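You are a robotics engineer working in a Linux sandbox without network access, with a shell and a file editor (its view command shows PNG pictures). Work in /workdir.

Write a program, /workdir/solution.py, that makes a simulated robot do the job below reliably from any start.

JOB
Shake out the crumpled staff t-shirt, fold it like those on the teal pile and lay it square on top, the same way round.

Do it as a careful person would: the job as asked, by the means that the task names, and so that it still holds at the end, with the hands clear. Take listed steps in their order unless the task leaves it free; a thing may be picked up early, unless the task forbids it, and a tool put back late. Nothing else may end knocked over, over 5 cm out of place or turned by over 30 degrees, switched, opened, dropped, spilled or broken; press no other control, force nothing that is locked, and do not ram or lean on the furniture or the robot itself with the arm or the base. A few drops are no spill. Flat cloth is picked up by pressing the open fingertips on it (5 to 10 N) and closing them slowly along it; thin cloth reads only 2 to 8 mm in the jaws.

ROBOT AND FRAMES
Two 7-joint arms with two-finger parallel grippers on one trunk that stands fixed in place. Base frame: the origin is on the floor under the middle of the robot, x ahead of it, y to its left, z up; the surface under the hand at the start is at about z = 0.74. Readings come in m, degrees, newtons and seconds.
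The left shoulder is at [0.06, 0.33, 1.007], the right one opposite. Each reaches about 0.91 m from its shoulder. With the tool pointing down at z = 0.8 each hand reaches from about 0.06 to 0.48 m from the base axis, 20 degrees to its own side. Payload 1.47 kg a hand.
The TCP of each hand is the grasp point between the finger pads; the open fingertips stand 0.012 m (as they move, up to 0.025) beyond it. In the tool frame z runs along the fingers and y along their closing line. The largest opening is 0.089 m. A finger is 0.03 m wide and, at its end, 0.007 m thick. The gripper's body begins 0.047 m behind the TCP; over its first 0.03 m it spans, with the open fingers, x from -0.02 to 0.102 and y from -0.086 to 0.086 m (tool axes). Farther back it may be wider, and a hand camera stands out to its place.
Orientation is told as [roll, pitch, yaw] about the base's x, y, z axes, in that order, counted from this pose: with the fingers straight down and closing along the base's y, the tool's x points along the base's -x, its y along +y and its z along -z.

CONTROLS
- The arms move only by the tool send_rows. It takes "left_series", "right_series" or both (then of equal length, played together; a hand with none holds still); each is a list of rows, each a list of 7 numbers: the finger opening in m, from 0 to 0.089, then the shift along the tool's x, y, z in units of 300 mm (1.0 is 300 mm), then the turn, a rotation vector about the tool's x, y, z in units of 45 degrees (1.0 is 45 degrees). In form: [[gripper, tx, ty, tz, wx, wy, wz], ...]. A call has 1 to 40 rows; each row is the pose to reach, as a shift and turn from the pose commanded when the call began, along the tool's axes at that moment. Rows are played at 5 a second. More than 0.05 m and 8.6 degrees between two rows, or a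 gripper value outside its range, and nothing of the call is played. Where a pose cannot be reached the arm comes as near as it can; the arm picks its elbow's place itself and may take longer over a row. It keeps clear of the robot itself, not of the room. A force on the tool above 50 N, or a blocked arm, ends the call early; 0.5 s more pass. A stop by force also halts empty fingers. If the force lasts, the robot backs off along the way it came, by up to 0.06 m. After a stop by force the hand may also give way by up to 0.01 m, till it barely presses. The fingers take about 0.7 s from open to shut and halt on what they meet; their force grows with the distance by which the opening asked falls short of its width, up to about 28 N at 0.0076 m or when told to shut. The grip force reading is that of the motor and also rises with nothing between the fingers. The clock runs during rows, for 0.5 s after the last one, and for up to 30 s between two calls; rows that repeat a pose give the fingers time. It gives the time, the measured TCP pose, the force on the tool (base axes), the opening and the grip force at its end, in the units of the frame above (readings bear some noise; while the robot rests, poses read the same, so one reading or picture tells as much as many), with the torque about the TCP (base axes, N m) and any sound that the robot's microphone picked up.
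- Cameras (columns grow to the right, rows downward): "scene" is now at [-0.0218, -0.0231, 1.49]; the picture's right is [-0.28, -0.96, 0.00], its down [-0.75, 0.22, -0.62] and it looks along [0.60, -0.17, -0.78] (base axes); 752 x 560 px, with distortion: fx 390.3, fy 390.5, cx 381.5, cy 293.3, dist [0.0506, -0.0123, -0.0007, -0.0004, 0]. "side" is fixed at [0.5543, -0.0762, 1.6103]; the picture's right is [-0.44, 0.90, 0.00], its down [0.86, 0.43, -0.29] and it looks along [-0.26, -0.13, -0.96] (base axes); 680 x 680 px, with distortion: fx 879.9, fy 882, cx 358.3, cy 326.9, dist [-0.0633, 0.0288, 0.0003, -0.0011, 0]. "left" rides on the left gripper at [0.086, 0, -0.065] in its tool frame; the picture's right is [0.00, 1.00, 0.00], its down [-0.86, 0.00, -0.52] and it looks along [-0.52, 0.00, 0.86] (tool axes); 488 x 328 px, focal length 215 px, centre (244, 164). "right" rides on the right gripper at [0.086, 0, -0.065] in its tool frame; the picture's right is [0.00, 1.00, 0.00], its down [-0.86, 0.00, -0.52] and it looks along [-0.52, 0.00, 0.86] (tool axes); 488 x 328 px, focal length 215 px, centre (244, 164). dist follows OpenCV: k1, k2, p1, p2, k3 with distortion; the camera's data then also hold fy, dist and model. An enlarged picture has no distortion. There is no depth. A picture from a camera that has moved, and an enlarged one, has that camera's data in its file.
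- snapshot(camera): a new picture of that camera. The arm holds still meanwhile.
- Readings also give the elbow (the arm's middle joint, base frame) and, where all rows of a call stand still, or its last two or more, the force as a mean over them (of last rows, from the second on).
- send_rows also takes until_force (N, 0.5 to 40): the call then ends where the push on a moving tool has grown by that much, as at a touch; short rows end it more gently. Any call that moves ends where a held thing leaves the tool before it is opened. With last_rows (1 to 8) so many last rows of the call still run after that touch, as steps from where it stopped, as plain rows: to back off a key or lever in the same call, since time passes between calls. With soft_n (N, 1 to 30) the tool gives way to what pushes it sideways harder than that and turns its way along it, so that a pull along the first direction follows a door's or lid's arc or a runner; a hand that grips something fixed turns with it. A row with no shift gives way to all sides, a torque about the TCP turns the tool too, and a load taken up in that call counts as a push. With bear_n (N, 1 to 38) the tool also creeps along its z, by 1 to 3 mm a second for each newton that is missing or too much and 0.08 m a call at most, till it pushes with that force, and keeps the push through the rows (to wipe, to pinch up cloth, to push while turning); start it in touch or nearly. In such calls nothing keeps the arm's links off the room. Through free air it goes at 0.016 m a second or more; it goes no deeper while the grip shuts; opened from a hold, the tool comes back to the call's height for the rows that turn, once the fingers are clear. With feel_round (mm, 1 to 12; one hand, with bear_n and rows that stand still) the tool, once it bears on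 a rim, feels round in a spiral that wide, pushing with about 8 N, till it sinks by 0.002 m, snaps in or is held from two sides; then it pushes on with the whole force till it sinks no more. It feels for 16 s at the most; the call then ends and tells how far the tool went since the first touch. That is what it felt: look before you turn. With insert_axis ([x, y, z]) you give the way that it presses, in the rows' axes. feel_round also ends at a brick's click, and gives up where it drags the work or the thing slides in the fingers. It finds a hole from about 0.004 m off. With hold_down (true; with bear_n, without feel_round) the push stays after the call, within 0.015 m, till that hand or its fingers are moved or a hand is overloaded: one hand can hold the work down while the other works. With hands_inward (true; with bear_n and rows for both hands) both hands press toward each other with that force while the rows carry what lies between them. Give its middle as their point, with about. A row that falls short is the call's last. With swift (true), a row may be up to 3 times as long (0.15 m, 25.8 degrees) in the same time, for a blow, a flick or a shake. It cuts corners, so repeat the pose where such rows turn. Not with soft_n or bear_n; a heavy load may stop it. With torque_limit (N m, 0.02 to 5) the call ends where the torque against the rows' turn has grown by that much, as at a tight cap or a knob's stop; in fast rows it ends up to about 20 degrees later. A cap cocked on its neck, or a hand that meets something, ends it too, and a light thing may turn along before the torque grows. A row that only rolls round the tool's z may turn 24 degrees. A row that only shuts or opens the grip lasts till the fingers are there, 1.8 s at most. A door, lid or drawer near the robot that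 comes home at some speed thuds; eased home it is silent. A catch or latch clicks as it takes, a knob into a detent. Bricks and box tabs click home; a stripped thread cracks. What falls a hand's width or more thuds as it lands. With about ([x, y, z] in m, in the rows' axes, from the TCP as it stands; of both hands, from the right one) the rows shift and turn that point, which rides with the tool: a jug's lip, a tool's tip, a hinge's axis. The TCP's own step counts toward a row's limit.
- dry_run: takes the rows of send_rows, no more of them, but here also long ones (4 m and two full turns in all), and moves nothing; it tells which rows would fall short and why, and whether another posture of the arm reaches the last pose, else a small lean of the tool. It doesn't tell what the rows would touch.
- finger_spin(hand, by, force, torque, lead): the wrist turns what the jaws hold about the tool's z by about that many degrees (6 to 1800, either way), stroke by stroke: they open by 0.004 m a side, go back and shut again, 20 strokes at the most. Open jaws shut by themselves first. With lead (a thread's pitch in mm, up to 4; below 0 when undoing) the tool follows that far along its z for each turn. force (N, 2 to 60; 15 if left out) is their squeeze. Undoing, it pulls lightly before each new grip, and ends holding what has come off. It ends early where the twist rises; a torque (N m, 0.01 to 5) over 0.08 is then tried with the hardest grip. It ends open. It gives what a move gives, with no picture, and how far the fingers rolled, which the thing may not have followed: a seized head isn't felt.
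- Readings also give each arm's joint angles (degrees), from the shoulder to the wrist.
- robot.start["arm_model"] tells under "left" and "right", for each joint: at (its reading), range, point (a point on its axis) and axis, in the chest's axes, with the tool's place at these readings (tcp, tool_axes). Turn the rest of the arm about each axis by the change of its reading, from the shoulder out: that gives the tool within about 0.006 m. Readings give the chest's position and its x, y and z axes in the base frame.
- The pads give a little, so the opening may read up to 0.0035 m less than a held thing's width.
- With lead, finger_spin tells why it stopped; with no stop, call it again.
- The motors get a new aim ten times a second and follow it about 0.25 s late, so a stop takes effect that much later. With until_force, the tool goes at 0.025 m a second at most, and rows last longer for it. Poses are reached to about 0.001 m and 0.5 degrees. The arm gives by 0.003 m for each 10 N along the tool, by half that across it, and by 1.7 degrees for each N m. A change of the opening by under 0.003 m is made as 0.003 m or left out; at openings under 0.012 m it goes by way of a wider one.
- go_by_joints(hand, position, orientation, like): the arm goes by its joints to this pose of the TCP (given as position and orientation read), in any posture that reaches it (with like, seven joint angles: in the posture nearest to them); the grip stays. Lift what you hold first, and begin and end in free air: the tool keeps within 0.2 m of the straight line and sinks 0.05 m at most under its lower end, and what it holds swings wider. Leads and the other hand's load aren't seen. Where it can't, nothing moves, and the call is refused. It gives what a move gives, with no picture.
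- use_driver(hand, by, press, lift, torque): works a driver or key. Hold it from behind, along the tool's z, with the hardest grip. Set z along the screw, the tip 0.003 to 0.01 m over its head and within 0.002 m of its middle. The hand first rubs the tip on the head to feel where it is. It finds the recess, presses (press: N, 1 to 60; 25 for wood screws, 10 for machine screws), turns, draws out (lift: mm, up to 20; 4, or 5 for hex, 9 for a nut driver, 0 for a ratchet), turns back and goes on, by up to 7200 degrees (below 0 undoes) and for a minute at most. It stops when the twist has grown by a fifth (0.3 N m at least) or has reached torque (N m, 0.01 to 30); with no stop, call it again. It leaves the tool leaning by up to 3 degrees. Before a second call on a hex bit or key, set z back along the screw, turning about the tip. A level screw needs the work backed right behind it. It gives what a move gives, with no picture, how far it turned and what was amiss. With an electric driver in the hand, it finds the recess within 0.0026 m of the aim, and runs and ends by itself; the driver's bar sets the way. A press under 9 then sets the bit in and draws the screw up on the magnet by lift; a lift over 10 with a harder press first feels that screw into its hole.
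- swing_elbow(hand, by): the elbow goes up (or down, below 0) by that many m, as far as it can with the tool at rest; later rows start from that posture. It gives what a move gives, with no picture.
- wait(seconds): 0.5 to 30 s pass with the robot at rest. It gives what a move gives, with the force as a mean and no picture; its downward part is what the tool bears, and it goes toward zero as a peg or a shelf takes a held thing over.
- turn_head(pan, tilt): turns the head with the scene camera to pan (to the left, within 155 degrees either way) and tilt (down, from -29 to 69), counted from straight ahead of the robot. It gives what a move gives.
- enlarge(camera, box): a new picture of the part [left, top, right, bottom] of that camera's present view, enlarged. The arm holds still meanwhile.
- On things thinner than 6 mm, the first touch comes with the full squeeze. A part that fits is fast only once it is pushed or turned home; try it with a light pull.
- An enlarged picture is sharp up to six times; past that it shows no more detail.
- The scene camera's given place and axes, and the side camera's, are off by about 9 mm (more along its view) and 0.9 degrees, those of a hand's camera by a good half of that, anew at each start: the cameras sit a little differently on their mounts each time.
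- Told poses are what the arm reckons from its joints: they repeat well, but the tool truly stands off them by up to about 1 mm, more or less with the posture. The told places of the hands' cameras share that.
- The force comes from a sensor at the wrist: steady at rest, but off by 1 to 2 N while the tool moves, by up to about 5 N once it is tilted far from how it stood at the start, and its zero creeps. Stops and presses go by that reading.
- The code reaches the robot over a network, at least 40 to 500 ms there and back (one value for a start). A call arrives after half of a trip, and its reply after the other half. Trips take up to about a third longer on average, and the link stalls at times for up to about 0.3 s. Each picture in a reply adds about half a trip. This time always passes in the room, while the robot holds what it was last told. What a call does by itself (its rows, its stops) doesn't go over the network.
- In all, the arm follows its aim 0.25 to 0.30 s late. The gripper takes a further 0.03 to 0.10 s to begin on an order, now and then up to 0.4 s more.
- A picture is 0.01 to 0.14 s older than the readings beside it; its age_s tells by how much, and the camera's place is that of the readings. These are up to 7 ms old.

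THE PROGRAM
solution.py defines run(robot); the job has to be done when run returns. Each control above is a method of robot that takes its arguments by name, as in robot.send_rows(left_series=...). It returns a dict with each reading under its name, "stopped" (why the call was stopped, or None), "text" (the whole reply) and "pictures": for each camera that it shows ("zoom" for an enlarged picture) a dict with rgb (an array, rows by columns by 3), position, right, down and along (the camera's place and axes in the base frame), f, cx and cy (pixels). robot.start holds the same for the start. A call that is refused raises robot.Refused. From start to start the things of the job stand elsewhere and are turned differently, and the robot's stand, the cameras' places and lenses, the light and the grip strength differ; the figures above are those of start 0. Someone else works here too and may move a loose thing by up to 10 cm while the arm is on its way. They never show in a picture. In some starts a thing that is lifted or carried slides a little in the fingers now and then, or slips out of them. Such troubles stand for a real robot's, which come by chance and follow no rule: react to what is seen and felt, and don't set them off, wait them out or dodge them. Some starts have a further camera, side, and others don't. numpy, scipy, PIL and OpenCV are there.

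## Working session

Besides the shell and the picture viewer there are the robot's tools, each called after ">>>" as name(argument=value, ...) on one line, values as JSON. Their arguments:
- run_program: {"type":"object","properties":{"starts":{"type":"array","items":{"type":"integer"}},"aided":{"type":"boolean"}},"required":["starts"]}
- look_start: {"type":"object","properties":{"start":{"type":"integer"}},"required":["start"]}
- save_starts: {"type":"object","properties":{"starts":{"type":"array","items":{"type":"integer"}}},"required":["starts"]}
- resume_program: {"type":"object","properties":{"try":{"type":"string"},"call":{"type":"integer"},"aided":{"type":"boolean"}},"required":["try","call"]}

Start 0 reads:
clock: 0.0
left_position: [0.4569, 0.073, 1.0312]
left_orientation: [0.0, 0.0, 0.0]
left_force: [0.0, 0.0, 0.0]
left_moment: [0.0, 0.0, 0.0]
left_opening: 0.0888
left_grasp_force: 0.1
left_joint angles: [27.8, -1.2, 5.1, 107.7, 0.1, 73.5, -147.2]
left_elbow: [0.0992, 0.3042, 1.301]
right_position: [0.3534, -0.298, 1.1046]
right_orientation: [0.1, 0.0, 0.0]
right_force: [0.0, 0.0, 0.0]
right_moment: [0.0, 0.0, 0.0]
right_opening: 0.0888
right_grasp_force: 0.1
right_joint angles: [74.2, -52.8, -37.8, 122.9, -29.8, 101.5, -137.5]
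right_elbow: [0.034, -0.5389, 1.217]
chest position: [-0.0, -0.0002, 1.007]
chest axes: [[1.0, -0.0002, 0.0], [0.0002, 1.0, 0.0], [0.0, 0.0, 1.0]]
head pan, tilt: [-16.1, 51.6]
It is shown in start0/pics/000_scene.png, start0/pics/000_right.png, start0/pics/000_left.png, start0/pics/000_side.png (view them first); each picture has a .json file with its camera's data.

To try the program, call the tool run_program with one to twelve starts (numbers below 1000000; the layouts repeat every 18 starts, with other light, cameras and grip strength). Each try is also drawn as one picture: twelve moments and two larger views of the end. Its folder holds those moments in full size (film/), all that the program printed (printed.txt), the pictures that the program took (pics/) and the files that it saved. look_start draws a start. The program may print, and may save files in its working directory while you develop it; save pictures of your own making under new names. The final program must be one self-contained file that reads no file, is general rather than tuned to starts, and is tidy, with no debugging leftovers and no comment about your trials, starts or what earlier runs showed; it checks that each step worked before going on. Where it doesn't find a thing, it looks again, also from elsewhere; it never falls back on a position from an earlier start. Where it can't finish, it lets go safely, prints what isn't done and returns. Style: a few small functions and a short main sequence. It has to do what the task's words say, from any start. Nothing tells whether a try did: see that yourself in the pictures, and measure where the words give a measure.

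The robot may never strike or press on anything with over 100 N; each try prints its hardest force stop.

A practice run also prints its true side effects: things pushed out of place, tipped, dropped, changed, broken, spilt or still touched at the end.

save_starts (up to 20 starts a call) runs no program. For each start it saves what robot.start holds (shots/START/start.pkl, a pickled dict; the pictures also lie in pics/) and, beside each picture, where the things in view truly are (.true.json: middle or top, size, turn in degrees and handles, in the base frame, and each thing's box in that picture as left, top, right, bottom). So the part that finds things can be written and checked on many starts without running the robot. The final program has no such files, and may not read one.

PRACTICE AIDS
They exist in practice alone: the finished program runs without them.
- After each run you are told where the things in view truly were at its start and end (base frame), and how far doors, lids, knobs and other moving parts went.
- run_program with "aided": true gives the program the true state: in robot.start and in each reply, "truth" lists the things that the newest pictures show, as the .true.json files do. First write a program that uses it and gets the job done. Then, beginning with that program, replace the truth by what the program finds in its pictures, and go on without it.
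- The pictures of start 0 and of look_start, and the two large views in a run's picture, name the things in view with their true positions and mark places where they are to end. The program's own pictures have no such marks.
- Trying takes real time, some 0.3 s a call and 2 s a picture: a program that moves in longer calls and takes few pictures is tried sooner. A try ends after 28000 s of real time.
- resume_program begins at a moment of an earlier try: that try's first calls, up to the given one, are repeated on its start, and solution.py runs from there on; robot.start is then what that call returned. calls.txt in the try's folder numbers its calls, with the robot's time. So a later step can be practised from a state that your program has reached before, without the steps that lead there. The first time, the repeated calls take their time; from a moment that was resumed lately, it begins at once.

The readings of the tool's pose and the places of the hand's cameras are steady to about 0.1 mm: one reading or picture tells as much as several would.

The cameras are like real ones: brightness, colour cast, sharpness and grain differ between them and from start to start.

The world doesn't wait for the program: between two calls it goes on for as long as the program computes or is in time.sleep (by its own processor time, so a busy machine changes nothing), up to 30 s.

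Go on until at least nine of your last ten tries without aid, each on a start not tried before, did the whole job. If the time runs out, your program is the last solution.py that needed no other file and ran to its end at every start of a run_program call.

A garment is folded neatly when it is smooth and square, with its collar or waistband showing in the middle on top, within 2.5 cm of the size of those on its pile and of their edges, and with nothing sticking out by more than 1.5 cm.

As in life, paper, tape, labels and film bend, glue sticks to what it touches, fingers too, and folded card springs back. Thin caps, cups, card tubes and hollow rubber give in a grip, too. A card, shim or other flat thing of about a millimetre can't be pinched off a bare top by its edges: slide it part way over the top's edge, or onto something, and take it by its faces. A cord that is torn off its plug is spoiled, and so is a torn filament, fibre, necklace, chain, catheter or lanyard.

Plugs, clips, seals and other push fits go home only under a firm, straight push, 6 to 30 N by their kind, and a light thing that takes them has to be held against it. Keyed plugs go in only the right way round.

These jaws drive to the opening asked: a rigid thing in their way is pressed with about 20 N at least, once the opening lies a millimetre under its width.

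```bash
cd /workdir; ls -laR . | head -50; cat start0/pics/*.json; nproc; free -g; python3 -c "import cv2, scipy, numpy; print(cv2.__version__, scipy.__version__, numpy.__version__)"; pip list 2>/dev/null
```

```text
.:
total 16
drwxr-xr-x  4 agent agent 4096 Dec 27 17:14 .
drwxr-xr-x 22 root  root  4096 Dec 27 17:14 ..
drwxr-xr-x  2 agent agent 4096 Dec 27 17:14 pics
drwxr-xr-x  3 agent agent 4096 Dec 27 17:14 start0

./pics:
total 8
drwxr-xr-x 2 agent agent 4096 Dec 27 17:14 .
drwxr-xr-x 4 agent agent 4096 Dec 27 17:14 ..

./start0:
total 12
drwxr-xr-x 3 agent agent 4096 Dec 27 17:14 .
drwxr-xr-x 4 agent agent 4096 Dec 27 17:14 ..
drwxr-xr-x 2 agent agent 4096 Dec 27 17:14 pics

./start0/pics:
total 1508
drwxr-xr-x 2 agent agent   4096 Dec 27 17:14 .
drwxr-xr-x 3 agent agent   4096 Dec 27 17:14 ..
-rw-r--r-- 1 agent agent    192 Jan  1  1970 000_left.json
-rw-r--r-- 1 agent agent 226558 Jan  1  1970 000_left.png
-rw-r--r-- 1 agent agent    195 Jan  1  1970 000_right.json
-rw-r--r-- 1 agent agent 219332 Jan  1  1970 000_right.png
-rw-r--r-- 1 agent agent    279 Jan  1  1970 000_scene.json
-rw-r--r-- 1 agent agent 469742 Jan  1  1970 000_scene.png
-rw-r--r-- 1 agent agent    277 Jan  1  1970 000_side.json
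-rw-r--r-- 1 agent agent 597963 Jan  1  1970 000_side.png
{"position": [0.3709, 0.0737, 1.095], "right": [0.0003, 1.0, -0.0005], "down": [0.856, -0.0001, 0.517], "along": [0.517, -0.0005, -0.856], "f": 214.8, "cx": 244.0, "cy": 164.0, "age_s": 0.138}{"position": [0.267, -0.2974, 1.169], "right": [-0.0006, 1.0, 0.0011], "down": [0.8562, -0.0001, 0.5166], "along": [0.5166, 0.0013, -0.8562], "f": 214.8, "cx": 244.0, "cy": 164.0, "age_s": 0.132}{"position": [-0.0218, -0.0231, 1.49], "right": [-0.2781, -0.9606, 0.0], "down": [-0.7527, 0.2179, -0.6212], "along": [0.5967, -0.1727, -0.7836], "f": 390.3, "cx": 381.5, "cy": 293.3, "fy": 390.5, "dist": [0.0506, -0.0123, -0.0007, -0.0004, 0], "model": "radial", "age_s": 0.141}{"position": [0.5543, -0.0762, 1.6103], "right": [-0.4441, 0.896, 0.0], "down": [0.8576, 0.4251, -0.2896], "along": [-0.2594, -0.1286, -0.9572], "f": 879.9, "cx": 358.3, "cy": 326.9, "fy": 882.0, "dist": [-0.0633, 0.0288, 0.0003, -0.0011, 0], "model": "radial", "age_s": 0.135}2
               total        used        free      shared  buff/cache   available
Mem:               3           0           3           0           0           3
Swap:              0           0           0
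4.12.0 1.16.1 2.3.5
```

View /workdir/start0/pics/000_scene.png

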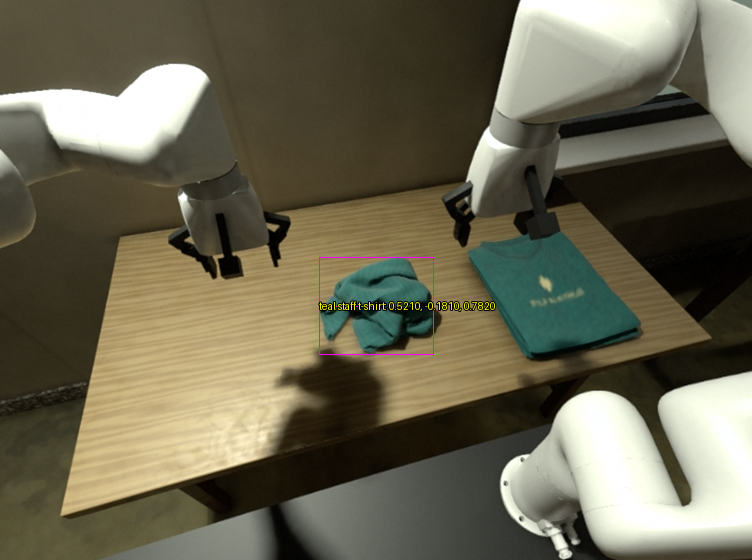

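View /workdir/start0/pics/000_side.png

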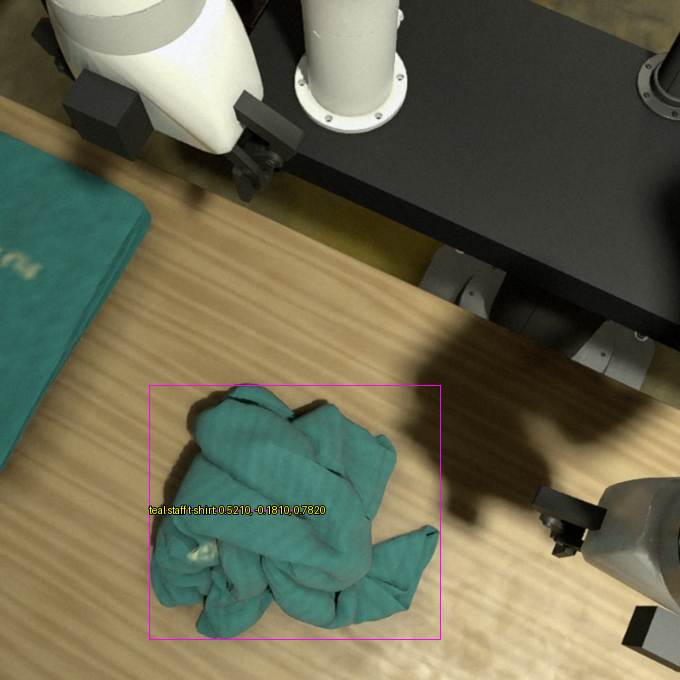

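View /workdir/start0/pics/000_left.png

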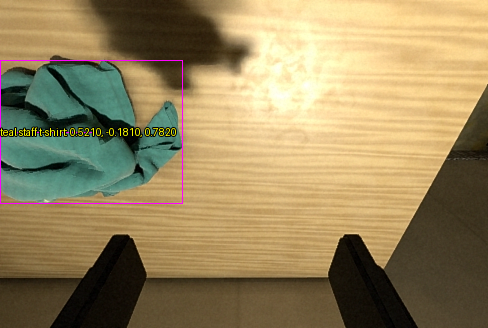

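View /workdir/start0/pics/000_right.png

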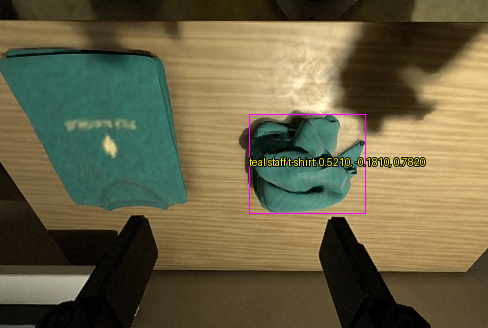

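>>> save_starts(starts=[0,1,2,3,4,5,6,7,8,9,10,11,12,13,14,15,16,17])

```text
shots/0: start.pkl, pics/000_scene.true.json, pics/000_right.true.json, pics/000_left.true.json, pics/000_side.true.json
shots/1: start.pkl, pics/000_scene.true.json, pics/000_right.true.json, pics/000_left.true.json, pics/000_side.true.json
shots/2: start.pkl, pics/000_scene.true.json, pics/000_right.true.json, pics/000_left.true.json, pics/000_side.true.json
shots/3: start.pkl, pics/000_scene.true.json, pics/000_right.true.json, pics/000_left.true.json, pics/000_side.true.json
shots/4: start.pkl, pics/000_scene.true.json, pics/000_right.true.json, pics/000_left.true.json, pics/000_side.true.json
shots/5: start.pkl, pics/000_scene.true.json, pics/000_right.true.json, pics/000_left.true.json, pics/000_side.true.json
shots/6: start.pkl, pics/000_scene.true.json, pics/000_right.true.json, pics/000_left.true.json, pics/000_side.true.json
shots/7: start.pkl, pics/000_scene.true.json, pics/000_right.true.json, pics/000_left.true.json, pics/000_side.true.json
shots/8: start.pkl, pics/000_scene.true.json, pics/000_right.true.json, pics/000_left.true.json, pics/000_side.true.json
shots/9: start.pkl, pics/000_scene.true.json, pics/000_right.true.json, pics/000_left.true.json, pics/000_side.true.json
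shots/10: start.pkl, pics/000_scene.true.json, pics/000_right.true.json, pics/000_left.true.json, pics/000_side.true.json
shots/11: start.pkl, pics/000_scene.true.json, pics/000_right.true.json, pics/000_left.true.json, pics/000_side.true.json
shots/12: start.pkl, pics/000_scene.true.json, pics/000_right.true.json, pics/000_left.true.json, pics/000_side.true.json
shots/13: start.pkl, pics/000_scene.true.json, pics/000_right.true.json, pics/000_left.true.json, pics/000_side.true.json
shots/14: start.pkl, pics/000_scene.true.json, pics/000_right.true.json, pics/000_left.true.json, pics/000_side.true.json
shots/15: start.pkl, pics/000_scene.true.json, pics/000_right.true.json, pics/000_left.true.json, pics/000_side.true.json
shots/16: start.pkl, pics/000_scene.true.json, pics/000_right.true.json, pics/000_left.true.json, pics/000_side.true.json
shots/17: start.pkl, pics/000_scene.true.json, pics/000_right.true.json, pics/000_left.true.json, pics/000_side.true.json
```

```bash
cd /workdir; ls shots/0 shots/0/pics; cat shots/0/pics/000_scene.true.json; echo; python3 -c "
import pickle
for s in range(18):
    d=pickle.load(open(f'shots/{s}/start.pkl','rb'))
    if s==0:
        for k,v in d.items():
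            if k!='pictures': print(k,':',v)
    print(s, d['left_position'], d['right_position'], d['head pan, tilt'] if 'head pan, tilt' in d else None, d['pictures']['scene']['position'], d['pictures']['scene']['f'], list(d['pictures']))
"; for s in $(seq 0 17); do cat shots/$s/pics/000_scene.true.json | tr -d ' \n'; echo; done
```

```text
shots/0:
pics
start.pkl

shots/0/pics:
000_left.json
000_left.png
000_left.true.json
000_right.json
000_right.png
000_right.true.json
000_scene.json
000_scene.png
000_scene.true.json
000_side.json
000_side.png
000_side.true.json
{"time_s": 0.0, "things": [{"name": "teal staff t-shirt", "centre": [0.521, -0.181, 0.782], "corners": [[0.631, -0.249, 0.751], [0.539, -0.031, 0.748], [0.463, -0.035, 0.747], [0.423, -0.268, 0.763]], "top_z": 0.869, "own_corners": [[0.524, -0.118, 0.742], [0.443, -0.135, 0.741], [0.524, -0.253, 0.741], [0.488, -0.032, 0.741]], "lies_open": 0.13, "neck": [0.547, -0.191, 0.747], "box": [319, 257, 433, 354]}]}
stopped : None
text : clock: 0.0
left_position: [0.4569, 0.073, 1.0312]
left_orientation: [0.0, 0.0, 0.0]
left_force: [0.0, 0.0, 0.0]
left_moment: [0.0, 0.0, 0.0]
left_opening: 0.0888
left_grasp_force: 0.1
left_joint angles: [27.8, -1.2, 5.1, 107.7, 0.1, 73.5, -147.2]
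left_elbow: [0.0992, 0.3042, 1.301]
right_position: [0.3534, -0.298, 1.1046]
right_orientation: [0.1, 0.0, 0.0]
right_force: [0.0, 0.0, 0.0]
right_moment: [0.0, 0.0, 0.0]
right_opening: 0.0888
right_grasp_force: 0.1
right_joint angles: [74.2, -52.8, -37.8, 122.9, -29.8, 101.5, -137.5]
right_elbow: [0.034, -0.5389, 1.217]
chest position: [-0.0, -0.0002, 1.007]
chest axes: [[1.0, -0.0002, 0.0], [0.0002, 1.0, 0.0], [0.0, 0.0, 1.0]]
head pan, tilt: [-16.1, 51.6]
clock : 0.0
left_position : [0.4569, 0.073, 1.0312]
left_orientation : [0.0, 0.0, 0.0]
left_force : [0.0, 0.0, 0.0]
left_moment : [0.0, 0.0, 0.0]
left_opening : 0.0888
left_grasp_force : 0.1
left_joint angles : [27.8, -1.2, 5.1, 107.7, 0.1, 73.5, -147.2]
left_elbow : [0.0992, 0.3042, 1.301]
right_position : [0.3534, -0.298, 1.1046]
right_orientation : [0.1, 0.0, 0.0]
right_force : [0.0, 0.0, 0.0]
right_moment : [0.0, 0.0, 0.0]
right_opening : 0.0888
right_grasp_force : 0.1
right_joint angles : [74.2, -52.8, -37.8, 122.9, -29.8, 101.5, -137.5]
right_elbow : [0.034, -0.5389, 1.217]
chest position : [-0.0, -0.0002, 1.007]
chest axes : [[1.0, -0.0002, 0.0], [0.0002, 1.0, 0.0], [0.0, 0.0, 1.0]]
head pan, tilt : [-16.1, 51.6]
arm_model : {'left': {'at': [27.79, -1.19, 5.07, 107.7, 0.11, 73.46, -147.19], 'range': [[-175.0, 175.0], [-116.0, 118.0], [-175.0, 175.0], [-3.0, 181.0], [-175.0, 175.0], [-95.0, 178.0], [-175.0, 175.0]], 'point': [[0.06, 0.33, 0.0], [0.06, 0.33, 0.0], [0.0546, 0.3328, 0.2929], [0.0987, 0.3044, 0.294], [0.3931, 0.1143, 0.2709], [0.3931, 0.1143, 0.2709], [0.457, 0.0731, 0.174]], 'axis': [[0.0, 0.0, -1.0], [0.4662, 0.8847, 0.0], [0.0184, -0.0097, -0.9998], [0.5424, 0.8401, 0.0018], [-0.8057, 0.5196, 0.2843], [0.542, 0.8404, 0.0], [-0.0002, 0.0002, 1.0]], 'slides': [False, False, False, False, False, False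, False], 'tcp': [0.457, 0.0731, 0.0242], 'tool_axes': [[-1.0, 0.0001, -0.0002], [0.0001, 1.0, -0.0002], [0.0002, -0.0002, -1.0]]}, 'right': {'at': [74.16, -52.81, -37.77, 122.95, -29.81, 101.49, -137.5], 'range': [[-175.0, 175.0], [-116.0, 118.0], [-175.0, 175.0], [-3.0, 181.0], [-175.0, 175.0], [-95.0, 178.0], [-175.0, 175.0]], 'point': [[0.06, -0.33, 0.0], [0.06, -0.33, 0.0], [-0.0037, -0.5546, 0.1771], [0.0341, -0.5392, 0.2102], [0.2976, -0.3499, 0.3444], [0.2976, -0.3499, 0.3444], [0.3536, -0.2984, 0.2475]], 'axis': [[0.0, 0.0, 1.0], [-0.962, 0.273, 0.0], [-0.2175, -0.7664, 0.6044], [-0.6594, 0.5719, 0.4879], [0.7221, 0.6623, 0.1997], [-0.676, 0.7369, 0.0009], [-0.0002, 0.0011, -1.0]], 'slides': [False, False, False, False, False, False, False], 'tcp': [0.3535, -0.2982, 0.0977], 'tool_axes': [[-1.0, -0.0007, 0.0002], [-0.0007, 1.0, 0.0011], [-0.0002, 0.0011, -1.0]]}}
0 [0.4569, 0.073, 1.0312] [0.3534, -0.298, 1.1046] [-16.1, 51.6] [-0.0218 -0.0231  1.49  ] 390.3 ['scene', 'right', 'left', 'side']
1 [0.3449, 0.1854, 1.1104] [0.42, -0.1946, 1.0407] [21.4, 48.1] [-0.0208  0.0318  1.4952] 300.4 ['scene', 'right', 'left', 'side']
2 [0.3851, 0.0704, 1.0671] [0.4332, -0.3126, 1.0353] [-7.5, 54.2] [-0.0222 -0.0105  1.4863] 360.0 ['scene', 'right', 'left', 'side']
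3 [0.3614, 0.1512, 1.1028] [0.3981, -0.2356, 1.0545] [4.8, 53.7] [-0.0212  0.0068  1.487 ] 350.0 ['scene', 'right', 'left', 'side']
4 [0.3714, 0.1234, 1.096] [0.4115, -0.2112, 1.0658] [-5.5, 55.1] [-0.0231 -0.0076  1.4849] 299.3 ['scene', 'right', 'left', 'side']
5 [0.4282, 0.1746, 1.0523] [0.4253, -0.1825, 1.0162] [6.7, 53.8] [-0.0216  0.0094  1.4869] 342.6 ['scene', 'right', 'left', 'side']
6 [0.3982, 0.4795, 1.1235] [0.4622, -0.0261, 1.1182] [31.0, 54.6] [-0.0335  0.0411  1.4857] 305.6 ['scene', 'right', 'left', 'side']
7 [0.3902, 0.0342, 1.0817] [0.379, -0.2657, 1.084] [-15.2, 52.3] [-0.0223 -0.0216  1.489 ] 358.4 ['scene', 'right', 'left', 'side']
8 [0.4612, 0.0351, 0.9936] [0.4246, -0.3133, 1.0545] [0.8, 37.7] [-5.4000e-03  1.3000e-03  1.5119e+00] 349.8 ['scene', 'right', 'left', 'side']
9 [0.456, 0.0787, 1.0348] [0.3875, -0.2527, 1.0635] [-14.1, 51.3] [-0.0207 -0.0203  1.4905] 316.2 ['scene', 'right', 'left', 'side']
10 [0.4315, 0.3147, 1.0246] [0.4614, -0.0359, 1.1043] [13.3, 54.0] [-0.0235  0.0186  1.4866] 289.7 ['scene', 'right', 'left', 'side']
11 [0.3777, 0.1041, 1.121] [0.4423, -0.2896, 1.0312] [-8.7, 54.6] [-0.023  -0.012   1.4858] 358.5 ['scene', 'right', 'left', 'side']
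12 [0.4627, 0.0031, 1.0948] [0.4169, -0.3185, 1.02] [-6.7, 47.5] [-0.0147 -0.0103  1.4962] 360.5 ['scene', 'right', 'left', 'side']
13 [0.3735, 0.1177, 1.0736] [0.4042, -0.2256, 1.0695] [0.0, 50.2] [-0.017   0.      1.4921] 377.6 ['scene', 'right', 'left', 'side']
14 [0.4405, 0.1426, 1.0445] [0.3841, -0.2573, 1.1115] [-12.7, 49.4] [-0.0183 -0.0189  1.4932] 289.2 ['scene', 'right', 'left', 'side']
15 [0.4532, 0.0929, 1.0435] [0.4093, -0.216, 1.1003] [-18.8, 49.7] [-0.021  -0.0275  1.4927] 364.9 ['scene', 'right', 'left', 'side']
16 [0.3973, 0.3301, 1.0596] [0.3859, -0.0674, 1.1196] [8.0, 53.3] [-0.0214  0.0114  1.4875] 362.8 ['scene', 'right', 'left', 'side']
17 [0.4547, 0.088, 1.0277] [0.4721, -0.3949, 1.0404] [-13.2, 48.1] [-0.0171 -0.0199  1.4951] 318.9 ['scene', 'right', 'left', 'side']
{"time_s":0.0,"things":[{"name":"tealstafft-shirt","centre":[0.521,-0.181,0.782],"corners":[[0.631,-0.249,0.751],[0.539,-0.031,0.748],[0.463,-0.035,0.747],[0.423,-0.268,0.763]],"top_z":0.869,"own_corners":[[0.524,-0.118,0.742],[0.443,-0.135,0.741],[0.524,-0.253,0.741],[0.488,-0.032,0.741]],"lies_open":0.13,"neck":[0.547,-0.191,0.747],"box":[319,257,433,354]}]}
{"time_s":0.0,"things":[{"name":"tealstafft-shirt","centre":[0.449,0.064,0.782],"corners":[[0.577,0.085,0.751],[0.365,0.189,0.748],[0.309,0.137,0.747],[0.431,-0.065,0.763]],"top_z":0.869,"own_corners":[[0.41,0.113,0.742],[0.36,0.048,0.741],[0.498,0.011,0.741],[0.326,0.156,0.741]],"lies_open":0.13,"neck":[0.475,0.074,0.748],"box":[383,315,483,404]},{"name":"foldedtealt-shirt","centre":[0.425,-0.424,0.769],"size":[0.286,0.372,0.02],"yaw":-89.0,"tilt":0,"foot_top_z":[0.76,0.779],"box":[575,357,764,561]},{"name":"foldedtealt-shirt","centre":[0.431,-0.432,0.749],"size":[0.286,0.372,0.02],"yaw":-91.0,"tilt":0,"foot_top_z":[0.736,0.762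],"box":[578,408,756,569]}]}
{"time_s":0.0,"things":[{"name":"tealstafft-shirt","centre":[0.503,-0.037,0.782],"corners":[[0.624,-0.081,0.751],[0.49,0.114,0.748],[0.416,0.095,0.747],[0.424,-0.141,0.763]],"top_z":0.869,"own_corners":[[0.492,0.025,0.742],[0.417,-0.007,0.741],[0.52,-0.107,0.741],[0.44,0.103,0.741]],"lies_open":0.13,"neck":[0.53,-0.041,0.748],"box":[304,245,412,340]},{"name":"foldedtealt-shirt","centre":[0.475,-0.524,0.769],"size":[0.286,0.372,0.02],"yaw":-89.0,"tilt":0,"foot_top_z":[0.76,0.779],"box":[487,231,650,345]},{"name":"foldedtealt-shirt","centre":[0.481,-0.532,0.749],"size":[0.286,0.372,0.02],"yaw":-91.0,"tilt":0,"foot_top_z":[0.736,0.762],"box":[494,261,647,350]}]}
{"time_s":0.0,"things":[{"name":"tealstafft-shirt","centre":[0.511,-0.049,0.782],"corners":[[0.634,-0.09,0.751],[0.495,0.101,0.748],[0.421,0.08,0.747],[0.435,-0.155,0.763]],"top_z":0.869,"own_corners":[[0.499,0.013,0.742],[0.424,-0.022,0.741],[0.53,-0.119,0.741],[0.445,0.089,0.741]],"lies_open":0.13,"neck":[0.539,-0.052,0.748],"box":[363,261,468,349]},{"name":"foldedtealt-shirt","centre":[0.475,-0.474,0.769],"size":[0.286,0.372,0.02],"yaw":-89.0,"tilt":0,"foot_top_z":[0.76,0.779],"box":[531,269,698,403]},{"name":"foldedtealt-shirt","centre":[0.481,-0.482,0.749],"size":[0.286,0.372,0.02],"yaw":-91.0,"tilt":0,"foot_top_z":[0.736,0.762],"box":[537,308,693,413]}]}
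{"time_s":0.0,"things":[{"name":"tealstafft-shirt","centre":[0.467,0.002,0.782],"corners":[[0.596,0.009,0.751],[0.396,0.135,0.748],[0.335,0.088,0.747],[0.436,-0.125,0.763]],"top_z":0.869,"own_corners":[[0.433,0.055,0.742],[0.376,-0.005,0.741],[0.511,-0.056,0.741],[0.354,0.105,0.741]],"lies_open":0.13,"neck":[0.494,0.009,0.748],"box":[310,257,402,343]},{"name":"foldedtealt-shirt","centre":[0.425,-0.424,0.769],"size":[0.286,0.372,0.02],"yaw":-89.0,"tilt":0,"foot_top_z":[0.76,0.779],"box":[446,246,583,356]},{"name":"foldedtealt-shirt","centre":[0.431,-0.432,0.749],"size":[0.286,0.372,0.02],"yaw":-91.0,"tilt":0,"foot_top_z":[0.736,0.762],"box":[457,298,580,359]}]}
{"time_s":0.0,"things":[{"name":"tealstafft-shirt","centre":[0.495,0.028,0.782],"corners":[[0.623,0.014,0.751],[0.448,0.172,0.748],[0.38,0.136,0.747],[0.443,-0.092,0.763]],"top_z":0.869,"own_corners":[[0.47,0.086,0.742],[0.404,0.037,0.741],[0.528,-0.036,0.741],[0.401,0.15,0.741]],"lies_open":0.13,"neck":[0.522,0.031,0.748],"box":[346,259,454,353]},{"name":"foldedtealt-shirt","centre":[0.425,-0.424,0.769],"size":[0.286,0.372,0.02],"yaw":-89.0,"tilt":0,"foot_top_z":[0.76,0.779],"box":[531,283,711,437]},{"name":"foldedtealt-shirt","centre":[0.431,-0.432,0.749],"size":[0.286,0.372,0.02],"yaw":-91.0,"tilt":0,"foot_top_z":[0.736,0.762],"box":[537,328,704,446]}]}
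{"time_s":0.0,"things":[{"name":"tealstafft-shirt","centre":[0.416,0.263,0.782],"corners":[[0.545,0.253,0.751],[0.364,0.405,0.748],[0.298,0.367,0.747],[0.368,0.142,0.763]],"top_z":0.869,"own_corners":[[0.39,0.321,0.742],[0.325,0.269,0.741],[0.451,0.2,0.741],[0.319,0.382,0.741]],"lies_open":0.13,"neck":[0.444,0.267,0.748],"box":[340,263,432,335]},{"name":"foldedtealt-shirt","centre":[0.425,-0.224,0.769],"size":[0.286,0.372,0.02],"yaw":-89.0,"tilt":0,"foot_top_z":[0.76,0.779],"box":[496,312,650,496]},{"name":"foldedtealt-shirt","centre":[0.431,-0.232,0.749],"size":[0.286,0.372,0.02],"yaw":-91.0,"tilt":0,"foot_top_z":[0.736,0.762],"box":[493,376,630,501]}]}
{"time_s":0.0,"things":[{"name":"tealstafft-shirt","centre":[0.506,-0.197,0.782],"corners":[[0.635,-0.208,0.751],[0.456,-0.054,0.748],[0.388,-0.092,0.747],[0.457,-0.318,0.763]],"top_z":0.869,"own_corners":[[0.48,-0.139,0.742],[0.415,-0.19,0.741],[0.541,-0.26,0.741],[0.41,-0.078,0.741]],"lies_open":0.13,"neck":[0.534,-0.194,0.748],"box":[344,247,448,346]}]}
{"time_s":0.0,"things":[{"name":"tealstafft-shirt","centre":[0.634,-0.169,0.782],"corners":[[0.758,-0.208,0.751],[0.615,-0.019,0.748],[0.542,-0.042,0.747],[0.56,-0.277,0.763]],"top_z":0.869,"own_corners":[[0.621,-0.107,0.742],[0.547,-0.143,0.741],[0.655,-0.238,0.741],[0.565,-0.032,0.741]],"lies_open":0.13,"neck":[0.662,-0.172,0.748],"box":[392,331,494,416]},{"name":"foldedtealt-shirt","centre":[0.575,-0.574,0.769],"size":[0.286,0.372,0.02],"yaw":-89.0,"tilt":0,"foot_top_z":[0.76,0.779],"box":[540,341,725,462]},{"name":"foldedtealt-shirt","centre":[0.581,-0.582,0.749],"size":[0.286,0.372,0.02],"yaw":-91.0,"tilt":0,"foot_top_z":[0.736,0.762],"box":[541,360,723,469]}]}
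{"time_s":0.0,"things":[{"name":"tealstafft-shirt","centre":[0.536,-0.155,0.782],"corners":[[0.665,-0.154,0.751],[0.472,-0.019,0.748],[0.409,-0.063,0.747],[0.499,-0.281,0.763]],"top_z":0.869,"own_corners":[[0.505,-0.101,0.742],[0.445,-0.158,0.741],[0.577,-0.215,0.741],[0.429,-0.046,0.741]],"lies_open":0.13,"neck":[0.563,-0.15,0.748],"box":[335,261,422,347]},{"name":"foldedtealt-shirt","centre":[0.525,-0.524,0.769],"size":[0.286,0.372,0.02],"yaw":-89.0,"tilt":0,"foot_top_z":[0.76,0.779],"box":[435,237,568,334]},{"name":"foldedtealt-shirt","centre":[0.531,-0.532,0.749],"size":[0.286,0.372,0.02],"yaw":-91.0,"tilt":0,"foot_top_z":[0.736,0.762],"box":[444,274,567,338]}]}
{"time_s":0.0,"things":[{"name":"tealstafft-shirt","centre":[0.464,0.168,0.782],"corners":[[0.574,0.1,0.751],[0.483,0.318,0.748],[0.406,0.314,0.747],[0.366,0.082,0.763]],"top_z":0.869,"own_corners":[[0.467,0.231,0.742],[0.386,0.214,0.741],[0.467,0.096,0.741],[0.432,0.318,0.741]],"lies_open":0.13,"neck":[0.49,0.158,0.748],"box":[322,262,407,330]},{"name":"foldedtealt-shirt","centre":[0.425,-0.324,0.769],"size":[0.286,0.372,0.02],"yaw":-89.0,"tilt":0,"foot_top_z":[0.76,0.779],"box":[493,282,621,417]}]}
{"time_s":0.0,"things":[{"name":"tealstafft-shirt","centre":[0.472,-0.066,0.782],"corners":[[0.586,-0.127,0.751],[0.481,0.085,0.748],[0.405,0.077,0.747],[0.379,-0.158,0.763]],"top_z":0.869,"own_corners":[[0.471,-0.003,0.742],[0.391,-0.024,0.741],[0.479,-0.137,0.741],[0.43,0.082,0.741]],"lies_open":0.13,"neck":[0.499,-0.073,0.748],"box":[309,257,418,351]},{"name":"foldedtealt-shirt","centre":[0.425,-0.524,0.769],"size":[0.286,0.372,0.02],"yaw":-89.0,"tilt":0,"foot_top_z":[0.76,0.779],"box":[486,237,657,366]},{"name":"foldedtealt-shirt","centre":[0.431,-0.532,0.749],"size":[0.286,0.372,0.02],"yaw":-91.0,"tilt":0,"foot_top_z":[0.736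,0.762],"box":[493,275,653,370]}]}
{"time_s":0.0,"things":[{"name":"tealstafft-shirt","centre":[0.654,-0.165,0.782],"corners":[[0.77,-0.22,0.751],[0.655,-0.014,0.748],[0.579,-0.026,0.747],[0.566,-0.262,0.763]],"top_z":0.869,"own_corners":[[0.649,-0.102,0.742],[0.57,-0.128,0.741],[0.664,-0.236,0.741],[0.604,-0.02,0.741]],"lies_open":0.13,"neck":[0.68,-0.171,0.748],"box":[355,251,455,333]},{"name":"foldedtealt-shirt","centre":[0.625,-0.624,0.769],"size":[0.286,0.372,0.02],"yaw":-89.0,"tilt":0,"foot_top_z":[0.76,0.779],"box":[522,241,670,340]}]}
{"time_s":0.0,"things":[{"name":"tealstafft-shirt","centre":[0.557,-0.032,0.782],"corners":[[0.686,-0.032,0.751],[0.495,0.106,0.748],[0.431,0.063,0.747],[0.518,-0.156,0.763]],"top_z":0.869,"own_corners":[[0.527,0.024,0.742],[0.466,-0.033,0.741],[0.597,-0.092,0.741],[0.451,0.079,0.741]],"lies_open":0.13,"neck":[0.584,-0.026,0.748],"box":[337,259,447,355]},{"name":"foldedtealt-shirt","centre":[0.525,-0.474,0.769],"size":[0.286,0.372,0.02],"yaw":-89.0,"tilt":0,"foot_top_z":[0.76,0.779],"box":[508,257,683,382]},{"name":"foldedtealt-shirt","centre":[0.531,-0.482,0.749],"size":[0.286,0.372,0.02],"yaw":-91.0,"tilt":0,"foot_top_z":[0.736,0.762],"box":[517,296,680,388]}]}
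{"time_s":0.0,"things":[{"name":"tealstafft-shirt","centre":[0.562,-0.162,0.782],"corners":[[0.686,-0.2,0.751],[0.543,-0.012,0.748],[0.469,-0.035,0.747],[0.489,-0.27,0.763]],"top_z":0.869,"own_corners":[[0.549,-0.1,0.742],[0.475,-0.137,0.741],[0.583,-0.231,0.741],[0.493,-0.025,0.741]],"lies_open":0.13,"neck":[0.59,-0.165,0.747],"box":[342,264,425,336]}]}
{"time_s":0.0,"things":[{"name":"tealstafft-shirt","centre":[0.597,-0.154,0.782],"corners":[[0.725,-0.135,0.751],[0.514,-0.027,0.748],[0.458,-0.08,0.747],[0.577,-0.283,0.763]],"top_z":0.869,"own_corners":[[0.558,-0.104,0.742],[0.507,-0.169,0.741],[0.645,-0.207,0.741],[0.475,-0.061,0.741]],"lies_open":0.13,"neck":[0.623,-0.144,0.747],"box":[310,245,401,342]}]}
{"time_s":0.0,"things":[{"name":"tealstafft-shirt","centre":[0.493,0.122,0.782],"corners":[[0.622,0.128,0.751],[0.423,0.255,0.748],[0.362,0.209,0.747],[0.461,-0.005,0.763]],"top_z":0.869,"own_corners":[[0.459,0.175,0.742],[0.402,0.115,0.741],[0.536,0.064,0.741],[0.38,0.226,0.741]],"lies_open":0.13,"neck":[0.52,0.129,0.748],"box":[306,252,417,349]},{"name":"foldedtealt-shirt","centre":[0.425,-0.324,0.769],"size":[0.286,0.372,0.02],"yaw":-89.0,"tilt":0,"foot_top_z":[0.76,0.779],"box":[493,279,659,434]}]}
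{"time_s":0.0,"things":[{"name":"tealstafft-shirt","centre":[0.632,-0.175,0.782],"corners":[[0.742,-0.243,0.751],[0.651,-0.025,0.748],[0.574,-0.029,0.747],[0.534,-0.261,0.763]],"top_z":0.869,"own_corners":[[0.635,-0.112,0.742],[0.554,-0.129,0.741],[0.635,-0.247,0.741],[0.6,-0.025,0.741]],"lies_open":0.13,"neck":[0.658,-0.185,0.748],"box":[336,258,422,330]},{"name":"foldedtealt-shirt","centre":[0.575,-0.574,0.769],"size":[0.286,0.372,0.02],"yaw":-89.0,"tilt":0,"foot_top_z":[0.76,0.779],"box":[453,243,585,334]},{"name":"foldedtealt-shirt","centre":[0.581,-0.582,0.749],"size":[0.286,0.372,0.02],"yaw":-91.0,"tilt":0,"foot_top_z":[0.736,0.762],"box":[459,272,580,338]}]}
```

```bash
cd /workdir; mkdir -p dev; python3 -c "
import pickle, numpy as np, cv2
for part in range(2):
    ims=[]
    for s in range(part*9,part*9+9):
        d=pickle.load(open(f'shots/{s}/start.pkl','rb'))
        im=cv2.resize(np.ascontiguousarray(d['pictures']['scene']['rgb'][:,:,::-1]),(602,448),interpolation=cv2.INTER_AREA)
        cv2.putText(im,str(s),(5,25),0,0.9,(0,255,255),2)
        ims.append(im)
    cv2.imwrite(f'dev/starts{part}.png',np.vstack([np.hstack(ims[i*3:i*3+3]) for i in range(3)]))
"
```

```text
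(no output)
```

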